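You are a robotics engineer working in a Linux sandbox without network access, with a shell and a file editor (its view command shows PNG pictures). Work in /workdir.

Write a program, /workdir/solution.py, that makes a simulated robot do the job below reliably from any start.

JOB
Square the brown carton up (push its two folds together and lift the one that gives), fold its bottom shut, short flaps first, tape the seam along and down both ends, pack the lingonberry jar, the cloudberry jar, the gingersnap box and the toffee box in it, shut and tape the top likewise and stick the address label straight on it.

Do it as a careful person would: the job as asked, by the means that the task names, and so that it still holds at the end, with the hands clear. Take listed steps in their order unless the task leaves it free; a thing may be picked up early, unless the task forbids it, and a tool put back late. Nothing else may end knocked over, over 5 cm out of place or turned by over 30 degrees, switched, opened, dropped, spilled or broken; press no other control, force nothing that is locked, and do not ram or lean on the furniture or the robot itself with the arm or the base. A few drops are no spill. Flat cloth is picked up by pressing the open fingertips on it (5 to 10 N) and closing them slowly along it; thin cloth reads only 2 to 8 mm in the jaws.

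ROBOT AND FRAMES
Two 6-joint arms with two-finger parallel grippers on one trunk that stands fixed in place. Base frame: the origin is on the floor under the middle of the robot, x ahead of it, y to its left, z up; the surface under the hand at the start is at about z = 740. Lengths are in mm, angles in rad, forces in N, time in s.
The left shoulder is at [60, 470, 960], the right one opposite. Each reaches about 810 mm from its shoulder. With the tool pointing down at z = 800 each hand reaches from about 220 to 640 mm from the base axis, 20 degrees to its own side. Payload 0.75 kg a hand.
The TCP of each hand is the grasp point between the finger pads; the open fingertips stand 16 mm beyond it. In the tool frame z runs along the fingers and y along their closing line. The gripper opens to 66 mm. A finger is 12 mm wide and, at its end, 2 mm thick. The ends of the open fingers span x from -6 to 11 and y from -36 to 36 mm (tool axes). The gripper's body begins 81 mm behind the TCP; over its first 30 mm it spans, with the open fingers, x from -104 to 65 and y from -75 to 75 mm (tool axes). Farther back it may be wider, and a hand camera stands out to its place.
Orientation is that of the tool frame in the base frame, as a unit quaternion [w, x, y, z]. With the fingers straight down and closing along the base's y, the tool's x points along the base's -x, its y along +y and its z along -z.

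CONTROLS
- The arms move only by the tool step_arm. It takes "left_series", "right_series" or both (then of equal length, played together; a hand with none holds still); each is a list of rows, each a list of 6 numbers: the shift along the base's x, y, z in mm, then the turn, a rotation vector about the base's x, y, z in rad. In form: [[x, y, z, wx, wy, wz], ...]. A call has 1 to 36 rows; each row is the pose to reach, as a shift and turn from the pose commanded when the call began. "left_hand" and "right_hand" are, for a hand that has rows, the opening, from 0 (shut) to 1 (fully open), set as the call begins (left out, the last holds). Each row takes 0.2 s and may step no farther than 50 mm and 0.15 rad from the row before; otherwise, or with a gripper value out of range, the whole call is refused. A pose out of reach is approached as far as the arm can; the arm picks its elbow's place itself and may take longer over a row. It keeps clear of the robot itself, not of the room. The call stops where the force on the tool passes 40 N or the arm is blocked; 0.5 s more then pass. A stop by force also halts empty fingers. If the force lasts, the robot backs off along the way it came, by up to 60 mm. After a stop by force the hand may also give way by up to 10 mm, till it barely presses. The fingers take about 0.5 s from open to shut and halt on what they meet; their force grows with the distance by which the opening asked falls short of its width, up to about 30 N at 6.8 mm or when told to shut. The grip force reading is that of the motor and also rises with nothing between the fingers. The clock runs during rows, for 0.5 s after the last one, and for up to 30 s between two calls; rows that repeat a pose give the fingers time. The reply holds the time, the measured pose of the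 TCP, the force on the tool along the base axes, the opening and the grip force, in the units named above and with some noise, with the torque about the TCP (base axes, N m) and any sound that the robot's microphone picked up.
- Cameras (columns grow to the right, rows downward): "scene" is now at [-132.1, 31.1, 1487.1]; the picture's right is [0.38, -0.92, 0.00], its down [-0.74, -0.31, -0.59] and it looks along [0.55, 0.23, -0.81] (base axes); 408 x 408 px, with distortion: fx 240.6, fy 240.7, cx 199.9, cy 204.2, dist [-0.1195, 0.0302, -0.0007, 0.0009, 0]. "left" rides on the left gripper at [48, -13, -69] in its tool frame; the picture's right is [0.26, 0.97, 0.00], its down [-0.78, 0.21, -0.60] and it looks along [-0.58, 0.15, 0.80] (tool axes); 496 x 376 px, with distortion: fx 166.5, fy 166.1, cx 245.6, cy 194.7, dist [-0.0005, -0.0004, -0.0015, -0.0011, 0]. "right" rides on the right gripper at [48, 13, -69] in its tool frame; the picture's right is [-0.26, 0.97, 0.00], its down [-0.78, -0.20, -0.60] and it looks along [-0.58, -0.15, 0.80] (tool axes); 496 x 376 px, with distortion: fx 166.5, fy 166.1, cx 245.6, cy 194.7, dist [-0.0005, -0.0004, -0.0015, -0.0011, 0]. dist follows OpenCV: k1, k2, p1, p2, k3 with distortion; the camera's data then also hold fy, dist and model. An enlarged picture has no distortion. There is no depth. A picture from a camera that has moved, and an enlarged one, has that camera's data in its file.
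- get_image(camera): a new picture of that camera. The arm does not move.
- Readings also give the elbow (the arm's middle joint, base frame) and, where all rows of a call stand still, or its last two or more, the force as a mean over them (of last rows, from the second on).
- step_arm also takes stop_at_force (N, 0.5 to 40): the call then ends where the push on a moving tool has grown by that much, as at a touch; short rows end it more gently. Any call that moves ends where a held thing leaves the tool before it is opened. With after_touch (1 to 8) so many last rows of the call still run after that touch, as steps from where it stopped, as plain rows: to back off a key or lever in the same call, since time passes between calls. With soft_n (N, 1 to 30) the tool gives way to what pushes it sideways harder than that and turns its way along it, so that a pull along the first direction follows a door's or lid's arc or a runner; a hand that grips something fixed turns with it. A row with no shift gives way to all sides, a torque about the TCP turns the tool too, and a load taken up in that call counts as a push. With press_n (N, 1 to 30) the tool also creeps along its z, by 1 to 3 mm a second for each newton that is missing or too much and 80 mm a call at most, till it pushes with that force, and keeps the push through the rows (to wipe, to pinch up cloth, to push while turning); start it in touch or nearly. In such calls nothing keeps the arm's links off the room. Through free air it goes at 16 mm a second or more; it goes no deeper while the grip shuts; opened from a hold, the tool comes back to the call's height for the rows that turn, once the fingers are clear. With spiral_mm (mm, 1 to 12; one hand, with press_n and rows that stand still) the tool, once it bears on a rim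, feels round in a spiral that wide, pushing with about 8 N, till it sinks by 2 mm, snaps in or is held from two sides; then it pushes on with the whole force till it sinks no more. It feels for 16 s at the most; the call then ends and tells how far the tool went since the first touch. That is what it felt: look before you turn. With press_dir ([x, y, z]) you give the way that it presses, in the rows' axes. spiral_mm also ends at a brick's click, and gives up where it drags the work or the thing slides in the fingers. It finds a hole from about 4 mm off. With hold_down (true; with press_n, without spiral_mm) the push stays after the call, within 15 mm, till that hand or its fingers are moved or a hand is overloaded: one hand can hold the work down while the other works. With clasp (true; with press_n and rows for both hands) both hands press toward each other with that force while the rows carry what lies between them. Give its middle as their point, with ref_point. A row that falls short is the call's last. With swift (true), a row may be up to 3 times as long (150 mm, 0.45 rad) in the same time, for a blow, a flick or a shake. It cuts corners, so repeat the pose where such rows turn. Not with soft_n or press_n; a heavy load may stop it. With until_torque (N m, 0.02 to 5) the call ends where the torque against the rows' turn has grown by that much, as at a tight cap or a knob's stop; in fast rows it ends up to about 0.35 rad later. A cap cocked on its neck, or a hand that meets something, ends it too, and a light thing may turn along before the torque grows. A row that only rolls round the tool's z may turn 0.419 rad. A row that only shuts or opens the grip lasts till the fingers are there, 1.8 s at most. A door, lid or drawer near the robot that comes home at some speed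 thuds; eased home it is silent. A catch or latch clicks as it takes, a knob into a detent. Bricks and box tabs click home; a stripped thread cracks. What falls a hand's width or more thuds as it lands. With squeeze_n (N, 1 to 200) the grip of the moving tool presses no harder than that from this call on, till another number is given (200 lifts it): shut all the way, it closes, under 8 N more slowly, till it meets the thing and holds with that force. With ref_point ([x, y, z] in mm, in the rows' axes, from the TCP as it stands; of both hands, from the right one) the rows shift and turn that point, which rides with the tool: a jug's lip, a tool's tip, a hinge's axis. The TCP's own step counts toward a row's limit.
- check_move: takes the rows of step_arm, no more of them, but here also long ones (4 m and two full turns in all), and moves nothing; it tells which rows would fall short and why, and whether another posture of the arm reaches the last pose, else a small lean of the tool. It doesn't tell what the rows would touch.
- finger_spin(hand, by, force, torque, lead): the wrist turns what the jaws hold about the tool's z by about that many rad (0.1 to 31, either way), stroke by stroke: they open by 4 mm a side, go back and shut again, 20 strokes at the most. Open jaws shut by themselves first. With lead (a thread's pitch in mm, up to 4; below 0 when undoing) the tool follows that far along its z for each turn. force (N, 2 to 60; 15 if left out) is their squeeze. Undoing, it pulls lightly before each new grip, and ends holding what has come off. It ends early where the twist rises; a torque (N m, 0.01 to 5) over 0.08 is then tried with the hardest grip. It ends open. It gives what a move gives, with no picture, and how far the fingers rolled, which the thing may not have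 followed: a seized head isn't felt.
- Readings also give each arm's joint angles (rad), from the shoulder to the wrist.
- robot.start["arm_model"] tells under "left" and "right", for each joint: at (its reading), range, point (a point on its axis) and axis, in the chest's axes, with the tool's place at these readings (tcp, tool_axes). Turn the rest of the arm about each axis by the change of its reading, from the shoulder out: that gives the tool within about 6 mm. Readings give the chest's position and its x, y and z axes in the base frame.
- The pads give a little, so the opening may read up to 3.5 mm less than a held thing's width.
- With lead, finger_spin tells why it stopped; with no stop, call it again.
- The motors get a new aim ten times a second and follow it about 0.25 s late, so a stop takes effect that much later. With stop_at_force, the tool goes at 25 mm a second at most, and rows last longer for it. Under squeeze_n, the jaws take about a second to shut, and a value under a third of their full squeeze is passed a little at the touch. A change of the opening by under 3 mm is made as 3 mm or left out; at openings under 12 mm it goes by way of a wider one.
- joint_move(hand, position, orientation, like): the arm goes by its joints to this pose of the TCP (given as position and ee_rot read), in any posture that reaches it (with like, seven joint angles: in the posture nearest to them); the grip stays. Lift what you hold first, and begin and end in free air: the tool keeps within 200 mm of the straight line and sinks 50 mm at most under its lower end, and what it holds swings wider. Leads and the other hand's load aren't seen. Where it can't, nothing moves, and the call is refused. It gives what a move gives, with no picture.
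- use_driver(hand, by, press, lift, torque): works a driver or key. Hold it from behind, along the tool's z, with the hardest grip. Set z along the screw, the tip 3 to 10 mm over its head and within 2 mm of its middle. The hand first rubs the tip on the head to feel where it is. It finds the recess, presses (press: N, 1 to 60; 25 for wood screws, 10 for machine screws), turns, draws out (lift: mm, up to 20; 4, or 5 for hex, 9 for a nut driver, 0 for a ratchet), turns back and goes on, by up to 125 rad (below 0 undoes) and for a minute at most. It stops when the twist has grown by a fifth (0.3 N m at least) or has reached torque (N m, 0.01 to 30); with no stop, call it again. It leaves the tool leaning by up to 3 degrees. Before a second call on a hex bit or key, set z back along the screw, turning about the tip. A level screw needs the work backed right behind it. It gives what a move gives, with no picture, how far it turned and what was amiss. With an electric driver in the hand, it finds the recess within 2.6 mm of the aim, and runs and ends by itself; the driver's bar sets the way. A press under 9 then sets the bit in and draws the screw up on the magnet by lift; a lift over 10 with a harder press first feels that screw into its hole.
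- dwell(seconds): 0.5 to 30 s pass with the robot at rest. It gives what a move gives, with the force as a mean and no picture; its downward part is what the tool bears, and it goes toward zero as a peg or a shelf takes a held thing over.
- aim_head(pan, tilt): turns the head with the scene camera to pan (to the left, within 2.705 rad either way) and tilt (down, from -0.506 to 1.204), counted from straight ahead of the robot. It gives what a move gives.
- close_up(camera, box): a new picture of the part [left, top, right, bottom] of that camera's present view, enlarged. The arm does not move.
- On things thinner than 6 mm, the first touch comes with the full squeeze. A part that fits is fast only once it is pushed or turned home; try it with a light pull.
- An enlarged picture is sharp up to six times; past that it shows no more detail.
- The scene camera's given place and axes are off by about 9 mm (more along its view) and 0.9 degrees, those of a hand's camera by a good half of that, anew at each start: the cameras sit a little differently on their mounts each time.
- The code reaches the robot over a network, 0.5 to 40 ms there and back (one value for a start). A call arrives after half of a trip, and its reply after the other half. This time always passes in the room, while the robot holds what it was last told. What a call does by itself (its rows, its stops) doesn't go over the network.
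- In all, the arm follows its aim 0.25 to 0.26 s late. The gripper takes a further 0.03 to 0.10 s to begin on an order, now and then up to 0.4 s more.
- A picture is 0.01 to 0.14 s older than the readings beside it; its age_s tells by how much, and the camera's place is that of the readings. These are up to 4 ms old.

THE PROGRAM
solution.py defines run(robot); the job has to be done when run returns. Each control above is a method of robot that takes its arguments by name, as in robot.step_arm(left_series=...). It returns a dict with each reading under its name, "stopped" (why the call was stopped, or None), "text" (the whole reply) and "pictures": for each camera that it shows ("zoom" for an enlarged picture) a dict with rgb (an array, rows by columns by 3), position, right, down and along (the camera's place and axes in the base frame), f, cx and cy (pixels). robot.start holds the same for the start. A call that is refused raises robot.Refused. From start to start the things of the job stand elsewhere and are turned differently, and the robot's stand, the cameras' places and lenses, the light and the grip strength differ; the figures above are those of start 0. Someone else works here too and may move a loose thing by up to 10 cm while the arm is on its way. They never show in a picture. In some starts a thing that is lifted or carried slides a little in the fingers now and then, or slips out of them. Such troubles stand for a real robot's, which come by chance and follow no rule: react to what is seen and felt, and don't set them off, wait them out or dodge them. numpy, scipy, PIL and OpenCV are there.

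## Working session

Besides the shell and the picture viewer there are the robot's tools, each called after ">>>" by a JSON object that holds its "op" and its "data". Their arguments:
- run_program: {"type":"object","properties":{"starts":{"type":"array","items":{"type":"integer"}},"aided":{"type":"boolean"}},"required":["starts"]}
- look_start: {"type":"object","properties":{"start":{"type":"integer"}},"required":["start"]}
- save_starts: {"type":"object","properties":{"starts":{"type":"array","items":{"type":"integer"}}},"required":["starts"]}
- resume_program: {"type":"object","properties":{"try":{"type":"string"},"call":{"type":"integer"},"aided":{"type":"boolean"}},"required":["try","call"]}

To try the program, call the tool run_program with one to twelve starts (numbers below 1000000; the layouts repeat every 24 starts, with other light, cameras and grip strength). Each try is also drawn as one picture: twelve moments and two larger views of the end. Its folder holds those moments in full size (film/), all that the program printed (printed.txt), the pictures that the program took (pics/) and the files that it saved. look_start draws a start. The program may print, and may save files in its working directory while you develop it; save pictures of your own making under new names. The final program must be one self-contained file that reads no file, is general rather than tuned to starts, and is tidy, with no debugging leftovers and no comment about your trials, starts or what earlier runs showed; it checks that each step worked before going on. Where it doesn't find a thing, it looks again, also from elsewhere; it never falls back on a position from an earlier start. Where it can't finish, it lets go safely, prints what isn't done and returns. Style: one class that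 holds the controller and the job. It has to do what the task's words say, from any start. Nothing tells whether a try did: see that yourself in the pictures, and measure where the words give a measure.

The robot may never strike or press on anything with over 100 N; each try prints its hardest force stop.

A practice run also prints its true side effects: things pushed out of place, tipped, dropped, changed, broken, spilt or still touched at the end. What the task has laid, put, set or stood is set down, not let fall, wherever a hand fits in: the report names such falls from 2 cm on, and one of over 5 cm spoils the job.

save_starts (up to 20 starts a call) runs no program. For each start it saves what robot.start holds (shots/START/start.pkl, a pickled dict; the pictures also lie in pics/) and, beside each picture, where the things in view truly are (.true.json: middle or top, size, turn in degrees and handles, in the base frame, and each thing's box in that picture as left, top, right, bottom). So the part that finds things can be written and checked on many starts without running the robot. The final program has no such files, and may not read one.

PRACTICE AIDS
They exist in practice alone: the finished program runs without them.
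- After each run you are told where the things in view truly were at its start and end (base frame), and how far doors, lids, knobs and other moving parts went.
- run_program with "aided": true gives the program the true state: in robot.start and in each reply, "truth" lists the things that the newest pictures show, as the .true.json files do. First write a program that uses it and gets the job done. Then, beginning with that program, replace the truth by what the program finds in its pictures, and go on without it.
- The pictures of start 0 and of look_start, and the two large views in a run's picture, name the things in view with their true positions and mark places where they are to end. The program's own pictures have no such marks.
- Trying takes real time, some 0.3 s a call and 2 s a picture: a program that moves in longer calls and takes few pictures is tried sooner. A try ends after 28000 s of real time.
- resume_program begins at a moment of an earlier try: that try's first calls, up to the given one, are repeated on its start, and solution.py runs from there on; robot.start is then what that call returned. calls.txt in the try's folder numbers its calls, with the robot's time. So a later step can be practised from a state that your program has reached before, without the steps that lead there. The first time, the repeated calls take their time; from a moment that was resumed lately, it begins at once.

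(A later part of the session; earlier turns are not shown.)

```bash
cd /workdir/dev; cat c0_geom.py
```

```text
import collections
import contextlib
import itertools
import math

import cv2
import numpy as np
from scipy.optimize import least_squares
from scipy.spatial.transform import Rotation

HANDS = ('left', 'right')
SIDE = {'left': -1, 'right': 1}
OTHER = {'left': 'right', 'right': 'left'}
TABLE = 740.0
ITEMS = ('gingersnap box', 'toffee box', 'lingonberry jar', 'cloudberry jar')
UP = np.array([0.0, 0.0, 1.0])
DOWN = np.diag([-1.0, 1.0, -1.0])
FLANGE = np.array([[0.0, 0.0, 1.0], [0.0, 1.0, 0.0], [-1.0, 0.0, 0.0]])
JOINT_RANGE = np.array([[-3.054, 3.054], [-1.815, 1.221], [0.035, 3.106],
                        [-3.054, 3.054], [-1.832, 2.199], [-3.054, 3.054]])
TIP = 16.0                                  # fingertips beyond the TCP
TOE, HEEL = (-0.5, 0, TIP), (10.0, 0, TIP)  # the corners of their ends; the heel is on the camera's side


class Failed(Exception):
    """A step of the job can't be done."""


def vec(*values):
    return np.array(values, float)


def unit(v):
    return np.asarray(v, float) / np.linalg.norm(v)


def turn(rotvec):
    return cv2.Rodrigues(np.asarray(rotvec, float))[0]


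def turn_of(matrix):
    return Rotation.from_matrix(matrix).as_rotvec()


def about(axis, degrees):
    """Rotation matrices about a coordinate axis, for one angle or many."""
    angle = np.radians(degrees)
    i, j = (axis + 1) % 3, (axis + 2) % 3
    m = np.zeros(np.shape(angle) + (3, 3))
    m[..., axis, axis] = 1
    m[..., i, i] = m[..., j, j] = np.cos(angle)
    m[..., j, i] = np.sin(angle)
    m[..., i, j] = -m[..., j, i]
    return m


def rx(degrees):
    return about(0, degrees)


def ry(degrees):
    return about(1, degrees)


def rz(degrees):
    return about(2, degrees)


def cos(degrees):
    return math.cos(math.radians(degrees))


def sin(degrees):
    return math.sin(math.radians(degrees))


def bearing(v):
    return math.degrees(math.atan2(v[1], v[0]))


def wrap(degrees, period=360.0):
    return (degrees + period / 2) % period - period / 2


def tool(heading, dip=90.0, roll=0.0):
    """Tool axes for fingers that point along a heading, `dip` degrees below level.
    At roll 0 the jaws close sideways and the hand's camera is underneath."""
    return rz(heading) @ ry(dip - 90) @ DOWN @ rz(roll)


def reaching(point, axes, spot):
    """The tool pose that puts its `spot` (tool axes) at a point."""
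    return point - axes @ np.asarray(spot, float), axes


def raised(pose, by):
    return pose[0] + by * UP, pose[1]


def backed(pose, by):
    return pose[0] - by * pose[1][:, 2], pose[1]


def within(frame, pose):
    """A pose that is given in a frame (origin, axes), in the base frame."""
    return frame[0] + frame[1] @ pose[0], frame[1] @ pose[1]


def relative(frame, pose):
    return frame[1].T @ (pose[0] - frame[0]), frame[1].T @ pose[1]


def carrier(thing, grasp):
    """The tool pose that brings a held thing, which lies at `grasp` in the tool's frame, to a pose."""
    axes = thing[1] @ grasp[1].T
    return thing[0] - axes @ grasp[0], axes


def between(a, b, part):
    return a[0] + part * (b[0] - a[0]), turn(part * turn_of(b[1] @ a[1].T)) @ a[1]


def shoulder_of(hand):
    return vec(60, -470 * SIDE[hand], 960)


def arm_frames(hand, q):
    """Elbow, wrist, the axes of upper arm, forearm and rolled forearm, and the tool's axes."""
    a, side = np.degrees(q), SIDE[hand]
    upper = rz(side * a[..., 0]) @ ry(a[..., 1])
    fore = upper @ ry(a[..., 2] - 90)
    rolled = fore @ rx(side * a[..., 3])
    elbow = shoulder_of(hand) + upper @ vec(60, 0, 300)
    return elbow, elbow + 300 * fore[..., 0], upper, fore, rolled, rolled @ ry(a[..., 4]) @ rx(side * a[..., 5]) @ FLANGE


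def forward(hand, q):
    _, wrist, _, _, _, axes = arm_frames(hand, q)
    return wrist + 200 * axes[..., 2], axes


def inverse(hand, position, axes, bend):
    """Joint angles for tool poses, with the wrist bent to the side `bend`, and how far (in mm) they are from a limit."""
    w = position - 200 * axes[..., 2] - shoulder_of(hand)
    upper, crank, length = math.hypot(60, 300), math.atan2(60, 300), np.linalg.norm(w, axis=-1)
    span = np.clip(length, 50, upper + 299.9)
    yaw = np.arctan2(w[..., 1], w[..., 0])
    q2 = (np.arctan2(np.hypot(w[..., 0], w[..., 1]), w[..., 2]) - crank
          - np.arccos((upper**2 + span**2 - 9e4) / (2 * upper * span)))
    q3 = math.pi + crank - np.arccos((upper**2 + 9e4 - span**2) / (600 * upper))
    m = np.swapaxes(rz(np.degrees(yaw)) @ ry(np.degrees(q2 + q3) - 90), -1, -2) @ axes @ FLANGE.T
    q = np.stack([SIDE[hand] * yaw, q2, q3, SIDE[hand] * np.arctan2(bend * m[..., 1, 0], -bend * m[..., 2, 0]),
                  bend * np.arccos(np.clip(m[..., 0, 0], -1, 1)),
                  SIDE[hand] * np.arctan2(bend * m[..., 0, 1], bend * m[..., 0, 2])], axis=-1)
    free = np.minimum(q - JOINT_RANGE[:, 0], JOINT_RANGE[:, 1] - q).min(axis=-1)
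    reach = upper + 286 - length
    return q, np.minimum(np.minimum(reach, 0.4 * reach), 150 * np.minimum(free - 0.06, np.abs(q[..., 4]) - 0.1))


def subdivide(paths, stride, swing):
    """Poses along straight lines through each hand's poses, the hands in step: positions and axes."""
    length = max(len(p) for p in paths.values())
    lines = {}
    for hand, path in paths.items():
        path = list(path) + [path[-1]] * (length + (length == 1) - len(path))
        p, r = np.array([x[0] for x in path]), np.array([x[1] for x in path])
        lines[hand] = p, r, np.diff(p, axis=0), turn_of(r[1:] @ np.swapaxes(r[:-1], 1, 2))
    counts = np.max([np.maximum(np.linalg.norm(d, axis=1) / stride, np.linalg.norm(w, axis=1) / swing)
                     for _, _, d, w in lines.values()], axis=0)
    counts = np.maximum(1, np.ceil(counts - 1e-6)).astype(int)
    leg = np.r_[0, np.repeat(np.arange(len(counts)), counts)]
    part = np.concatenate([[0]] + [np.arange(1, n + 1) / n for n in counts])[:, None]
    return {h: (p[leg] + d[leg] * part, Rotation.from_rotvec(w[leg] * part).as_matrix() @ r[leg])
            for h, (p, r, d, w) in lines.items()}


def joint_axes(hand, q):
    """A point on each joint's axis, and the axes' directions."""
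    elbow, wrist, upper, fore, rolled, axes = arm_frames(hand, q)
    side, shoulder = SIDE[hand], shoulder_of(hand)
    return (np.array([shoulder, shoulder, elbow, wrist, wrist, wrist]),
            np.array([side * UP, upper[:, 1], upper[:, 1], side * fore[:, 0], rolled[:, 1], side * axes[:, 2]]))


def joint_torques(pivots, directions, point, force):
    """The torque (N m) of a force at a point about each joint."""
    return (np.cross(point - pivots, force) * directions).sum(axis=1) / 1000


def arm_weight(hand, q):
    pivots, directions = joint_axes(hand, q)
    shoulder, elbow, wrist = pivots[1:4]
    masses = ((0.8, shoulder + 0.7 * (elbow - shoulder), 1), (0.75, elbow + 0.6 * (wrist - elbow), 2),
              (0.72, wrist + forward(hand, q)[1] @ vec(-8, 0, 90), 5))
    return sum(joint_torques(pivots, directions, at, -9.81 * mass * UP) * (np.arange(6) <= link) for mass, at, link in masses)


def block(low, high):
    """A box as its middle, axes and half sizes."""
    low, high = vec(*low), vec(*high)
    return (low + high) / 2, np.eye(3), np.abs(high - low) / 2


def placed(frame, boxes):
    return [(*within(frame, b), b[2]) for b in boxes]


def skin(boxes, step):
    """Points on the faces of boxes."""
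    points = []
    for middle, axes, half in boxes:
        grid = np.stack(np.meshgrid(*[np.linspace(-1, 1, 2 + int(2 * h / step)) for h in half]), -1).reshape(-1, 3)
        points.append(middle + (grid[np.abs(grid).max(axis=1) > 0.999] * half) @ axes.T)
    return np.concatenate(points)


def gaps(points, boxes, far=60.0):
    """For each set of points its least distance from the boxes, below zero inside them."""
    least = np.full(len(points), far)
    low, high = points.min(axis=1), points.max(axis=1)
    for middle, axes, half in boxes:
        extent = np.abs(axes) @ half + far
        near = ((low < middle + extent) & (high > middle - extent)).all(axis=1)
        if near.any():
            d = np.abs((points[near] - middle) @ axes) - half
            outside = np.maximum(d, 0)
            distance = np.sqrt(np.einsum('ijk,ijk->ij', outside, outside))
            distance += np.minimum(np.maximum(np.maximum(d[..., 0], d[..., 1]), d[..., 2]), 0)
            least[near] = np.minimum(least[near], distance.min(axis=1))
    return least


def project(view, points):
    p = np.atleast_2d(points) - view['position']
    depth = np.maximum(p @ view['along'], 1e-3)
    x, y = p @ view['right'] / depth, p @ view['down'] / depth
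    if 'dist' in view:
        k1, k2, p1, p2, k3 = view['dist']
        r2 = np.minimum(x * x + y * y, 4.0)
        gain = 1 + r2 * (k1 + r2 * (k2 + r2 * k3))
        x, y = (x * gain + 2 * p1 * x * y + p2 * (r2 + 2 * x * x),
                y * gain + p1 * (r2 + 2 * y * y) + 2 * p2 * x * y)
    return np.column_stack([view['f'] * x + view['cx'], view.get('fy', view['f']) * y + view['cy']])


def rays(view, pixels):
    pixels = np.atleast_2d(np.asarray(pixels, float))
    n = (pixels - (view['cx'], view['cy'])) / (view['f'], view.get('fy', view['f']))
    if 'dist' in view:
        n = cv2.undistortPoints(n[:, None, :], np.eye(3), np.asarray(view['dist'], float))[:, 0, :]
    d = n[:, :1] * view['right'] + n[:, 1:] * view['down'] + view['along']
    return d / np.linalg.norm(d, axis=1, keepdims=True)


def on_level(view, pixels, z):
    d = rays(view, pixels)
    return view['position'] + d * ((z - view['position'][2]) / d[:, 2])[:, None]


def displaced(view, position, rotation):
    """The same picture, taken from `position` by the camera turned by `rotation`."""
    return {**view, 'position': position, **{k: rotation @ view[k] for k in ('right', 'down', 'along')}}


def resample(view, points):
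    """The picture's colours at a grid of points."""
    pixels = np.clip(project(view, points.reshape(-1, 3)), -50, 5000).astype(np.float32)
    return cv2.remap(view['rgb'], pixels.reshape(*points.shape[:2], 2), None, cv2.INTER_LINEAR)
```

```bash
cd /workdir/dev; cat c5_job.py | head -330
```

```text
class Job:
    # ------------------------------------------------------- what steps share

    def pick(self, what, ways, grips, touch=(), without=(), **options):
        """The way with the most room for a step: its key, its paths and the postures in which it begins."""
        grips = grips if isinstance(grips, dict) else dict.fromkeys(HANDS, grips)
        room, key, paths, tracks = self.choose(ways, self.obstacles('carton', *without), list(touch), openings=grips, **options)
        if room < -8:
            raise Failed(f'there is no room to {what}')
        return key, paths, {h: t[0] for h, t in tracks.items()}

    def begin(self, starts, opening):
        """Bring hands to where a step begins; a hand that has no part in it waits aside."""
        self.park(*[h for h in HANDS if h not in starts])
        self.travel(starts, opening if isinstance(opening, dict) else dict.fromkeys(starts, opening))

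    def go_to_carton(self, starts, opening):
        self.begin(starts, opening)
        self.confirm_carton()

    def leave_carton(self, expected, *others):
        self.set_carton(expected)
        self.park(*HANDS)
        self.see_carton(*others)

    def work(self, poses, **options):
        """Follow poses that are given in the carton's floor frame."""
        self.follow(on_floor(self.carton, poses), **options)

    def press(self, poses, stride, **options):
        """The same where the hands may be held up; says whether they may still press harder."""
        went = self.play(self.trace(on_floor(self.carton, poses), stride), **options)
        return went and max(np.linalg.norm(self.reading[h + '_ft_force']) for h in poses[0]) < 31

    def rise(self, hands, by, stride=12):
        self.follow({h: [raised(self.aimed(h), by)] for h in hands}, stride=stride)

    def reach_across(self):
        return np.linalg.norm(np.subtract(*[position + axes @ TOE for position, axes in map(self.pose, HANDS)]))

    def come_down(self, hand, name, pose):
        """Lower the open hand round a thing, looking on the way whether it is still there; gives the pose reached."""
        shift = self.confirm(name, hand)
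        self.follow({hand: [raised((pose[0] + shift, pose[1]), 36)]})
        self.settle(hand, within=2.5)
        pose = pose[0] + self.confirm(name, hand, shift), pose[1]
        self.follow({hand: [raised(pose, 33), pose]}, stride=8)
        if self.lag(hand)[2] < -12:
            raise Failed(f'the hand has come down on the {name}')
        return pose

    def touch_down(self, poses):
        """Lower the hands to about these poses, till they bear on something; gives how far each then is above its pose."""
        def pressing(hand):
            return vec(-self.lag(hand)[2] / 3.5, self.reading[hand + '_ft_force'][2] / 9)

        self.work([lifted(poses, 22)])
        self.work([lifted(poses, 7)], stride=4, rest=1)
        free, loose = {h: pressing(h) for h in poses}, list(poses)
        for height in np.arange(5, -18, -2):
            self.work([{h: raised(poses[h], height) for h in loose}], rest=1)
            loose = [h for h in loose if (pressing(h) - free[h]).max() < 1]
            if not loose:
                return {h: self.pose(h)[0][2] - TABLE - poses[h][0][2] for h in poses}
        raise Failed('a hand finds nothing to bear on')

    # ---------------------------------------------------------- squaring it up

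    def squaring(self):
        """Where the flat carton is to be squared up, and how far it is shoved meanwhile."""
        if 'flat' not in self.places:
            self.places['flat'] = self.squaring_place(self.carton)[1]
        if self.places['flat'] is None:
            raise Failed('there is no room to square the carton up')
        return self.places['flat']

    def drag(self):
        goal = self.squaring()[0]
        _, paths, starts = self.pick('drag the carton', self.drag_ways(self.carton, goal), 66)
        self.go_to_carton(starts, 66)
        level = self.touch_down({h: relative(self.carton['floor'], path[1]) for h, path in paths.items()})
        self.follow({h: [raised(pose, level[h] - 1.5) for pose in path[2:]] for h, path in paths.items()}, stride=7, press_n=8, press_dir=[0, 0, -1])
        self.rise(paths, 65)
        for hand in paths:
            self.take_in(hand, 1.0)
        self.leave_carton(goal, self.carton)

    def square_up(self):
        before, lean = self.carton, self.carton['lean']
        shove = self.squaring()[1] if lean < FLAT else 0
        keys, paths, starts = self.pick('square the carton up', self.square_ways(self.carton, shove), 0)
        self.go_to_carton(starts, 0)
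        if lean >= FLAT:
            self.touch_down({'left': raised(relative(self.carton['floor'], paths['left'][1]), -1)})
            self.follow({'right': paths['right'][1:2]})
        elif self.lift_fold(shove, keys, (7.8, 6.5, 9.0)[self.tries['square_up', None] % 3 - 1]):
            lean = 60
        else:
            return self.leave_carton(before, *leaning(before))
        self.bend_over(shove, keys, lean)
        self.leave_carton(squared(before, shove), *leaning(before))

    def lift_fold(self, shove, keys, height):
        """Push the flat carton's folds together, the right one at this height, and lift it; says whether it came up."""
        def at(lean, squeeze, sink=2.5):
            return {h: raised(self.at_fold(h, lean, squeeze, shove, *keys[h]), level[h] - sink * (h == 'left')) for h in HANDS}

        level = dict.fromkeys(HANDS, 0.0)
        level = self.touch_down({h: raised(pose, -(pose[0] + pose[1] @ HEEL)[2]) for h, pose in at(2, -12).items()})
        lean = math.degrees((height - 2) / 140)
        self.work([at(lean, -12)], stride=1)
        self.settle('right', within=0.7)
        pressed, flat = 0.0, None
        for squeeze in range(5, 56, 3):
            gentle = self.press([at(lean + 0.24 * max(0.0, pressed - 5), squeeze)], 4, rest=1)
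            pressed = self.reach_across() - 340 + squeeze
            if pressed > 8:
                flat = flat or self.reach_across()
                if self.reach_across() < flat - 3:
                    break
                if pressed > 40 or not gentle:
                    self.call('dwell', seconds=3)
                    break
        self.press([at(22, 0.7 * squeeze), at(35, 0.35 * squeeze)], 6)
        if self.has_opened():
            self.work([at(48, 4), at(60, 2, 0)], stride=6)
            return True
        if self.reach_across() > 334:
            self.press([at(22, 0.4 * squeeze), at(4, 0.4 * squeeze), at(4, -14)], 6)
        else:
            self.rise(['right'], 30)
            self.work([at(45, -12)], stride=6)
        self.rise(HANDS, 60)
        return False

    def bend_over(self, shove, keys, lean):
        """Take the carton well past square, so that it is about square when it has sprung back."""
        def at(*leans):
            return [{h: self.at_fold(h, a, 2 * (a < 85), shove, *keys[h]) for h in HANDS} for a in leans]

        self.work(at(*[a for a in (20, 35, 48, 60, 70, 80, 88, 95, 102, 110, 120) if a > min(lean, 119)]), stride=6)
        for lean in (130, 138, 146):
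            if not self.press(at(lean), 6):
                break
        self.work(at(lean - 12, 110, 100, 89), stride=8)
        self.work([{h: (p + vec(SIDE[h] * 14, 0, 6), r) for h, (p, r) in at(88)[0].items()}])

    # ------------------------------------------------------ carrying the carton

    def workplace(self):
        """The carton as it is to stand while its next end is shut."""
        top = UPRIGHT if BOTTOM_UP in self.taped else BOTTOM_UP
        if top not in self.places:
            self.places[top] = self.working_place(top)[1]
        if self.places[top] is None:
            raise Failed('there is no room to work on the carton')
        return self.places[top]

    def stand_up(self):
        """One carry toward the workplace: straight there, or first to where the carton can be turned, or up on its end."""
        before, goal = self.carton, self.workplace()
        if before['top'] is None:
            place = self.turning_place(before, goal['top'])[1] if self.tries['stand_up', None] % 3 else before
            if place is not before and place is not None:
                return self.lay_down(place)
            if min(self.carrying_room(before, goal), self.room_for(self.pinch_ways(before, goal), 30, 0)) < 6:
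                goal = self.standing_place(before, goal['top'])[1]
        if goal is None:
            raise Failed('there is no room to stand the carton up')
        _, paths, starts = self.pick('carry the carton', self.pinch_ways(before, goal), 30)
        (hand, path), = paths.items()
        self.go_to_carton(starts, 30)
        self.settle(hand)
        self.follow({hand: path[1:2]}, stride=8)
        self.grip({hand: 0})
        self.follow({hand: path[2:-2]}, stride=15)
        self.follow({hand: path[-2:-1]}, stride=4)
        self.grip({hand: 30})
        self.follow({hand: path[-1:]}, stride=12)
        self.leave_carton({**goal, 'upper': before['upper'].copy()}, before)

    def roll_over(self):
        goal = self.lying_place(self.carton)[1]
        if goal is None:
            raise Failed('there is no room to turn the carton over')
        self.lay_down(goal)

    def lay_down(self, goal):
        """Take the carton between both hands to where it is to lie."""
        before, grips = self.carton, {'left': 0, 'right': 36}
        _, paths, starts = self.pick('clasp the carton', self.clasp_ways(before, goal), grips, kink=0.4)
        self.go_to_carton(starts, grips)
        self.follow({h: p[1:2] for h, p in paths.items()})
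        self.settle(*HANDS)
        self.follow({h: p[2:3] for h, p in paths.items()}, stride=4)
        axis, shift, clasped = before['floor'][1][:, 0], dict.fromkeys(HANDS, 0.0), self.reach_across()
        for k in (2, *range(2, len(paths['left']) - 2)):
            if k == 2:
                force = (7.0 if before['top'] is None else 11.0) / (1 + (not self.push))
                self.bear({h: -SIDE[h] * force * axis for h in HANDS})
                clasped = self.reach_across()
            axis, lags = unit(self.pose('right')[0] - self.pose('left')[0]), {h: self.lag(h) - shift[h] for h in HANDS}
            shift = {h: shift[h] + 0.6 * (lags[h] - axis * (axis @ (lags[h] - lags[OTHER[h]])) / 2) for h in HANDS}
            self.follow({h: [(p[k][0] + shift[h], p[k][1])] for h, p in paths.items()}, stride=8, swing=0.06)
            self.note_clasp(paths, k)
            if self.reach_across() < clasped - 8:
                break
        self.bear(dict.fromkeys(HANDS))
        across = unit(self.pose('right')[0] - self.pose('left')[0])
        self.follow({h: [(self.aimed(h)[0] + SIDE[h] * 22 * across, self.aimed(h)[1])] for h in HANDS}, stride=6)
        self.rise(HANDS, 50)
        self.leave_carton({**goal, 'lean': before['lean']}, before)

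    # ---------------------------------------------------------------- the flaps

    def with_flaps(self, angle, *which):
        return {**self.carton, 'upper': np.where(np.isin(np.arange(4), which), angle, self.carton['upper'])}

    def fold_short_flaps(self):
        def at(*angles):
            return [{h: self.at_short_flap(h, top, a, *keys[h]) for h in HANDS} for a in angles]

        top = self.carton['top']
        keys, _, starts = self.pick('fold the short flaps', self.short_flap_ways(self.carton), 66)
        self.go_to_carton(starts, 66)
        self.work(at(-25))
        self.work(at(*range(-15, 121, 15)), stride=10)
        self.work(at(135, 145, 155, 163) if top == BOTTOM_UP else at(135, 144), stride=4)
        self.call('dwell', seconds=4)
        self.work(at(125, 105, 80, 50), stride=12)
        self.rise(HANDS, 50)
        self.leave_carton(self.with_flaps(90 if top == BOTTOM_UP else 80, 1, 3))

    def fold_long_flaps(self):
        empty = self.carton['top'] == BOTTOM_UP
        (first, side, *_), paths, starts = self.pick('fold a long flap', self.first_flap_ways(self.carton), 50, carton_boxes(self.carton, *SIDES))
        second = OTHER[first]
        self.go_to_carton(starts, {first: ASTRIDE * empty, second: 30 if empty else 66})
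        self.follow({h: p[1:2] for h, p in paths.items()}, stride=10)
        if empty:
            self.grip({second: 0})
        self.follow({first: paths[first][2:]}, stride=8)
        self.bear({first: -22 * UP})
        if empty:
            self.grip({second: 30})
        self.follow({second: paths[second][:1]}, stride=12)
        self.set_carton(self.with_flaps(90, 1 + side))
        _, path, starts = self.pick('fold the other long flap', self.long_flap_ways(self.carton, second, -side), 0,
                                    self.arm_boxes(first, self.aim[first]), enough=10)
        paths.update(path)
        self.travel(starts, {second: 0})
        self.follow({second: paths[second][1:]}, stride=8)
        self.bear({second: -13 * UP})
        self.bear(dict.fromkeys(HANDS))
        self.follow({h: [p[-1], p[-2], p[-4], raised(p[-5], 10), raised(p[-5], 50)] for h, p in paths.items()}, stride=12)
        self.leave_carton(self.with_flaps(48, 0, 2))

    def splay(self):
        def at(*angles):
            return [{h: self.at_long_flap(h, UPRIGHT, a, 55, *keys[h], True) for h in HANDS} for a in angles]

        keys, _, starts = self.pick('bend the long flaps out', self.splay_ways(self.carton), 0)
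        self.go_to_carton(starts, 0)
        self.work(at(20, *range(0, -111, -22)), stride=8)
        self.call('dwell', seconds=4)
        self.work(at(-85, -60, -35), stride=10)
        self.rise(HANDS, 60)
        self.leave_carton(self.with_flaps(SPLAYED[0], 0, 2))

    # ------------------------------------------------------------------- taping

    def take_gun(self):
        self.see('gun')
        _, paths, starts = self.pick('take the tape gun', self.gun_ways(self.things['gun']), 45, without=('gun',), bends={'right': 1}, enough=5)
        self.begin(starts, 45)
        path = paths['right']
        self.come_down('right', 'gun', path[1])
        self.grip({'right': 0}, 5)
        if abs(self.width('right') - HANDLE) > 4:
            raise Failed('the hand has not got the tape gun by its handle')
        self.places.setdefault('gun', self.things['gun'])
        self.follow({'right': path[2:-1]}, stride=10, swing=0.06)
        del self.world['gun']
        self.set_grasp(GUN_GRASP)
        self.opening['right'] = HANDLE
        self.follow({'right': path[-1:]}, stride=12)

    def put_gun_back(self):
        """It is laid down the way it was taken up, so that its nose is on the table before the hand gets steep."""
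        self.see_grasp()
        grasp = self.grasp
        self.set_grasp(None)
        ways = ((key, {'right': paths['right'][::-1]}) for key, paths in self.gun_ways(self.places['gun'], grasp))
        key, _, starts = self.pick('put the tape gun back', ways, 45, bends={'right': 1}, enough=5)
        self.set_grasp(grasp)
        self.travel(starts, pace=0.6)
        self.see_grasp()
        path = dict(self.gun_ways(self.places['gun'], self.grasp))[key]['right'][::-1]
        self.follow({'right': path[1:2]}, stride=10)
        self.set_grasp(None)
        self.set_thing('gun', self.places['gun'])
        self.follow({'right': path[2:-1]}, stride=8, swing=0.06)
        self.grip({'right': 45}, 4)
        self.follow({'right': path[-1:]}, stride=12)
        self.park('right')
        self.see('gun')

    def roller(self):
        """The roller's middle in the carton's floor frame, as the arm's readings have it."""
        return relative(self.carton['floor'], within(within(self.pose('right'), self.grasp), (ROLLER, np.eye(3))))[0]

    def guide(self, *stations, force=0.0, **options):
        """Take the roller through stations (way, lean, off), pressing it on with about this force, and keep it to the seam.
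        Pressed on, the gun swivels in the jaws till the roller lies flat, which then runs in line with the TCP."""
        poses = [self.at_seam(self.grasp, self.carton['top'], *s, self.steer, self.tilt) for s in stations]
        normal = outline(self.carton['top'], stations[-1][0])[1]
        self.push['right'] = self.grasp[0] + self.grasp[1] @ ROLLER, -force * normal @ poses[-1][1]
        self.work([{'right': pose} for pose in poses], **options)
        stray = relative(self.carton['floor'], self.pose('right'))[0][1] - poses[-1][0][1] + self.steer if force > 6 else self.roller()[1]
        self.steer = np.clip(self.steer - 0.8 * stray, -12, 12)
        if self.width('right') < HANDLE - 8:
            raise Failed('the tape gun has slipped out')

    def stick(self, way, lean, most=25.0):
        """Press the roller on till the tape is heard to take, or with the most force; gives the force."""
        self.guide((way, lean, 8), stride=10, rest=1)
        self.guide((way, lean, 0), stride=3, rest=1)
        for force in np.arange(2.5, most + 0.1, 2.5):
            self.guide((way, lean, 0), force=force, rest=2)
```

```bash
cd /workdir/dev; cat c5_job.py | tail -n +331
```

```text
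            if 'rip' in self.heard():
                break
        return force

    def roll_on(self, force, *stations):
        """Roll the tape on through stations (way, lean), pressing harder where it isn't heard to run."""
        silent = 0
        for station in stations:
            self.guide((*station, 0), force=force, stride=6)
            silent = 0 if 'rip' in self.heard() else silent + 1
            if silent > 1:
                raise Failed('the tape does not run')
            force += 4 * silent
        return force

    def hold_down(self, hold, clear):
        top = self.carton['top']
        self.travel({'left': self.posture('left', within(self.carton['floor'], self.on_top(top, clear + 20, *hold)))}, {'left': 66})
        self.work([{'left': self.on_top(top, z, *hold)} for z in (clear, -5)], stride=9)
        self.bear({'left': -20 * UP})

    def let_go(self):
        self.bear({'left': None})
        self.rise(['left'], 40, 9)
        self.set_carton(self.with_flaps(90, *range(4)))
        self.park('left')

    def tape(self):
        """One strip: up the right end, along the seam and down the left end, while the left hand holds the carton."""
        before, top, shut = self.carton, self.carton['top'], self.with_flaps(90, *range(4))
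        self.take_gun()
        self.see_grasp()
        (lean, hold), _, starts = self.pick('tape the right end', self.first_end_ways(shut, self.grasp), {'left': 66, 'right': HANDLE},
                                            carton_boxes(shut), bends=TAPING)
        self.travel({'right': starts['right']}, pace=0.6)
        self.confirm_carton()
        self.hold_down(hold, 45)
        self.see_grasp(True)
        self.steer = self.tilt = 0.0
        self.guide((FIRST - 12, lean, 0), force=self.stick(FIRST, lean) + 2, stride=6)
        self.guide((FIRST - 14, lean, 8), (112, lean, 14), stride=6)
        self.stick(130, lean)
        self.guide((128, lean, 12), (110, 0.7 * lean, 16), (92, -10, 16), stride=8)
        force = self.roll_on(self.stick(92, -10) + 5, (68, -5), (44, 0), (20, 0))
        self.let_go()
        self.roll_on(force, (-3, 5), (-26, 10), (-49, 10), (-72, 10), (-95, 10))
        _, lean, self.tilt, hold = self.last_end_way(self.carton, self.grasp, self.obstacles('carton'))
        self.steer = 0.0
        self.guide((-95, 15, 11), (-111, 35, 12), (-125, lean, 12), (-134, lean, 12), stride=7)
        self.hold_down(hold, 10)
        self.see_grasp()
        self.roll_on(self.stick(-134, lean, 15) + 2.5, (-151, lean), (LAST, lean))
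        self.guide((LAST, lean, 16), stride=5)
        self.let_go()
        self.work([{'right': self.cutting(self.grasp, top)}], stride=10)
        self.put_gun_back()
        self.see_carton(before)
        if self.is_taped():
            self.taped.add(top)

    # ------------------------------------------------------------------ packing

    def take_item(self, hand, name, dips):
        """Lift an item; gives the dip at which the hand holds it."""
        room, dip, paths, tracks = self.item_room(hand, name, self.things[name], dips, rolls=ROLLS)
        if room < -8:
            raise Failed(f'there is no room to take the {name}')
        self.begin({hand: tracks[hand][0]}, SIZES[name][1] + GAPE)
        on = self.come_down(hand, name, paths[hand][1])
        above = raised(on, 75)
        self.grip({hand: 0}, 6, squeeze_n=200 if 'jar' in name else 9)
        if not self.has_item(hand, name):
            raise Failed(f'the hand has not got the {name}')
        self.opening[hand] = SIZES[name][1]
        del self.world[name]
        self.load[hand] = name, self.things[name], [above, on]
        self.held[hand] = self.item_in_hand(name, dip)
        self.follow({hand: [above]}, stride=10)
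        return dip

    def has_item(self, hand, name):
        return -(12 if 'jar' in name else 6) < self.width(hand) - SIZES[name][1] < 4

    def set_item(self, hand, name, frame, path):
        self.travel({hand: inverse(hand, *path[0], 1)[0]}, pace=0.8)
        if not self.has_item(hand, name):
            raise Failed(f'the {name} has slipped out')
        self.follow({hand: path[1:-1] + [raised(path[-1], 12)]}, stride=12)
        self.settle(hand)
        self.follow({hand: path[-1:]}, stride=4)
        self.grip({hand: SIZES[name][1] + 10}, 4, squeeze_n=200)
        self.held[hand], self.load[hand] = [], None
        self.follow({hand: path[-2::-1]}, stride=10)
        self.set_thing(name, (frame[0], rz(yaw_of(frame))))
        self.note_set(hand, name)
        self.park(hand)

    def left_dips(self, name):
        """The most room that the left hand has to take an item, and the dips that leave it enough."""
        rooms = {dip: self.item_room('left', name, self.things[name], [dip], rolls=ROLLS)[0] for dip in (75, 60, 48, 88)}
        return max(rooms.values()), [dip for dip, room in rooms.items() if room >= min(3, max(rooms.values()) - 1)]

    def shift_item(self, name, place, dips):
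        if place is None:
            raise Failed(f'there is no room to set the {name} down')
        _, dip, paths, _ = self.item_room('left', name, place, dips)
        self.take_item('left', name, [dip])
        self.set_item('left', name, place, paths['left'])

    def set_aside(self, name):
        self.see(name)
        dips = self.left_dips(name)[1]
        self.shift_item(name, self.spare_place(name, dips)[1], dips)

    def unpacked(self):
        """The items that are still to go in: the boxes first, and from right to left."""
        return sorted(set(ITEMS) - set(self.packed), key=lambda name: ('jar' in name, self.things[name][0][1]))

    def pack(self):
        """Put the next item in, or pass it on to where the right hand can take it, or set a jar aside that hems it in."""
        name, *rest = self.unpacked()
        self.see(name)
        ways, frame = self.ways_in(name), self.things[name]
        right = self.item_room('right', name, frame, ways, rolls=ROLLS)[0]
        if right < 3:
            left, dips = self.left_dips(name)
            room, place = self.passing_place(name, dips, ways)
            jars = [jar for jar in rest if 'jar' in jar and np.linalg.norm(self.things[jar][0] - frame[0]) < 110]
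            if jars and max(right, min(left, room)) < 1:
                return self.set_aside(jars[0])
            if min(left, room) > right + 2 and self.tries['pack', name] < 4:
                return self.shift_item(name, place, dips)
        self.set_item('right', name, *ways[self.take_item('right', name, ways)])
        self.packed.append(name)
        self.see_carton()
        if len(self.packed) == len(ITEMS):
            self.world = {k: v for k, v in self.world.items() if k not in ITEMS}

    # ---------------------------------------------------------------- labelling

    def label(self):
        self.see('label')
        key, paths, starts = self.pick('take the label', self.peel_ways(self.things['label']), 20,
                                       self.world['label'] + self.world['carton'], ('label',))
        path = paths['left']
        self.begin(starts, 20)
        self.confirm('label')
        self.follow({'left': path[1:2]})
        self.settle('left')
        self.follow({'left': path[2:3]}, stride=6)
        self.grip({'left': 0}, 5)
        self.follow({'left': path[3:]}, stride=6)
        self.lay_label(key)
        self.labelled = self.find_label()

    def lay_label(self, key):
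        """The label's free end is laid on first, and held by the right hand while the left one lets go."""
        def on(x, z=0.0):
            return {'right': raised(self.on_label(x, y, skew, dip), z)}

        y, free, slope = LABEL_PLACE, LABEL[1] - LABEL_PINCH, 33 - key[1]
        skew, dip = self.pick('wipe the label', self.wipe_ways(y), 44, carton_boxes(self.carton))[0]
        self.travel({'left': self.posture('left', within(self.carton['floor'], self.over_top(key, y, 95, 0, 20)))}, pace=0.6)
        self.settle('left')
        for angles in ((38, 32), (26, 20), (14, 8, 2)):
            self.work([{'left': self.over_top(key, y, free * sin(a), np.interp(a, (5, 30), (slope, 0)), free * (1 - cos(a)) - 2)} for a in angles], stride=5)
        self.travel({'right': self.posture('right', within(self.carton['floor'], on(30, 40)['right']))}, {'right': 44})
        self.work([on(30, 2), on(30, -7)], stride=6)
        self.grip({'left': 13})
        self.work([{'left': self.over_top(key, y, height, slope, x)} for height, x in ((3, -28), (12, -60), (50, -70))], stride=5)
        self.work([on(30, 12)])
        self.park('left')
        for x in range(48, -49, -16):
            self.work([on(x, 10), on(x, -2)], stride=6)
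            self.bear({'right': -10 * UP})
            self.push.clear()
            self.work([on(x, 10)], stride=6)
        self.work([on(-48, 22), on(50, 22)], grips={'right': 6})
        self.work([on(50, -4), on(-52, -4), on(-52, 30)], stride=6)
        self.leave_carton(self.carton)

    # ------------------------------------------------------------------ the job

    def init_job(self):
        self.carton, self.places, self.load = None, {}, dict.fromkeys(HANDS)
        self.taped, self.packed, self.labelled = set(), [], False
        self.steer = self.tilt = 0.0
        self.tries = collections.Counter()

    def astray(self, place, step):
        """Whether the carton is too far from a place; the more often it was taken there, the less exact it has to be."""
        off, tries = relative(self.carton['floor'], place['floor']), self.tries[step, self.carton['top']]
        return tries < 4 and (np.linalg.norm(off[0]) > 14 + 7 * tries or abs(yaw_of(off)) > 5 + 2 * tries)

    def next_step(self):
        """What the carton, as it was last seen, needs next."""
        top, lean, flaps = (self.carton[k] for k in ('top', 'lean', 'upper'))
        if top is None:
            if lean < FLAT and self.astray(self.squaring()[0], 'drag'):
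                return self.drag
            return self.square_up if lean < 74 else self.stand_up
        if top in self.taped:
            return self.roll_over if top == BOTTOM_UP else self.label
        if not self.packed and np.abs(flaps).max() < 25 and self.astray(self.workplace(), 'stand_up'):
            return self.stand_up
        if top == UPRIGHT and len(self.packed) < len(ITEMS):
            return self.splay if max(flaps[::2]) > -35 and not self.packed else self.pack
        if min(flaps[::2]) > 25:
            return self.tape
        return self.fold_short_flaps if min(flaps[1::2]) < 62 else self.fold_long_flaps

    def let_everything_go(self):
        """After a mishap: put down what the hands carry, take them off the carton and bring them aside."""
        self.push.clear()
        if self.grasp is not None and self.width('right') < HANDLE - 8:
            self.set_grasp(None)
        for hand in HANDS:
            if self.load[hand] and not self.has_item(hand, self.load[hand][0]):
                self.held[hand], self.load[hand] = [], None
            if not self.held[hand]:
                self.grip({hand: np.clip(self.width(hand) + 16, 30, 66)}, squeeze_n=200)
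        for hand in HANDS:
            with contextlib.suppress(Failed):
                self.rise([hand], 30)
                self.rise([hand], 50)
        self.park(*[h for h in HANDS if not self.held[h]])
        if self.grasp is not None:
            self.put_gun_back()
        for hand in HANDS:
            if self.load[hand]:
                self.set_item(hand, *self.load[hand])

    def do_job(self):
        mishaps = 0
        while not self.labelled:
            try:
                step = self.next_step()
                key = step.__name__, self.unpacked()[0] if step == self.pack else self.carton['top']
                self.tries[key] += 1
                if self.tries[key] > 6:
                    break
                step()
            except Failed as mishap:
                print(f'Mishap: {mishap}.')
                mishaps += 1
                self.let_everything_go()
                if mishaps > 10:
                    break
                self.take_stock()

    def undone(self):
        steps = {'square the carton up': self.taped or (self.carton and self.carton['lean'] > 74), 'shut and tape the bottom': BOTTOM_UP in self.taped,
                 **{f'pack the {name}': name in self.packed for name in ITEMS},
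                 'shut and tape the top': UPRIGHT in self.taped, 'stick the label on': self.labelled}
        return [step for step, done in steps.items() if not done]

    def run(self):
        try:
            self.get_ready()
            self.do_job()
        except Failed as mishap:
            print(f'Giving up: {mishap}.')
        with contextlib.suppress(Failed):
            self.park(*HANDS)
        print('Not done: ' + ', '.join(self.undone()) + '.' if self.undone() else 'The carton is packed, taped and labelled.')
```

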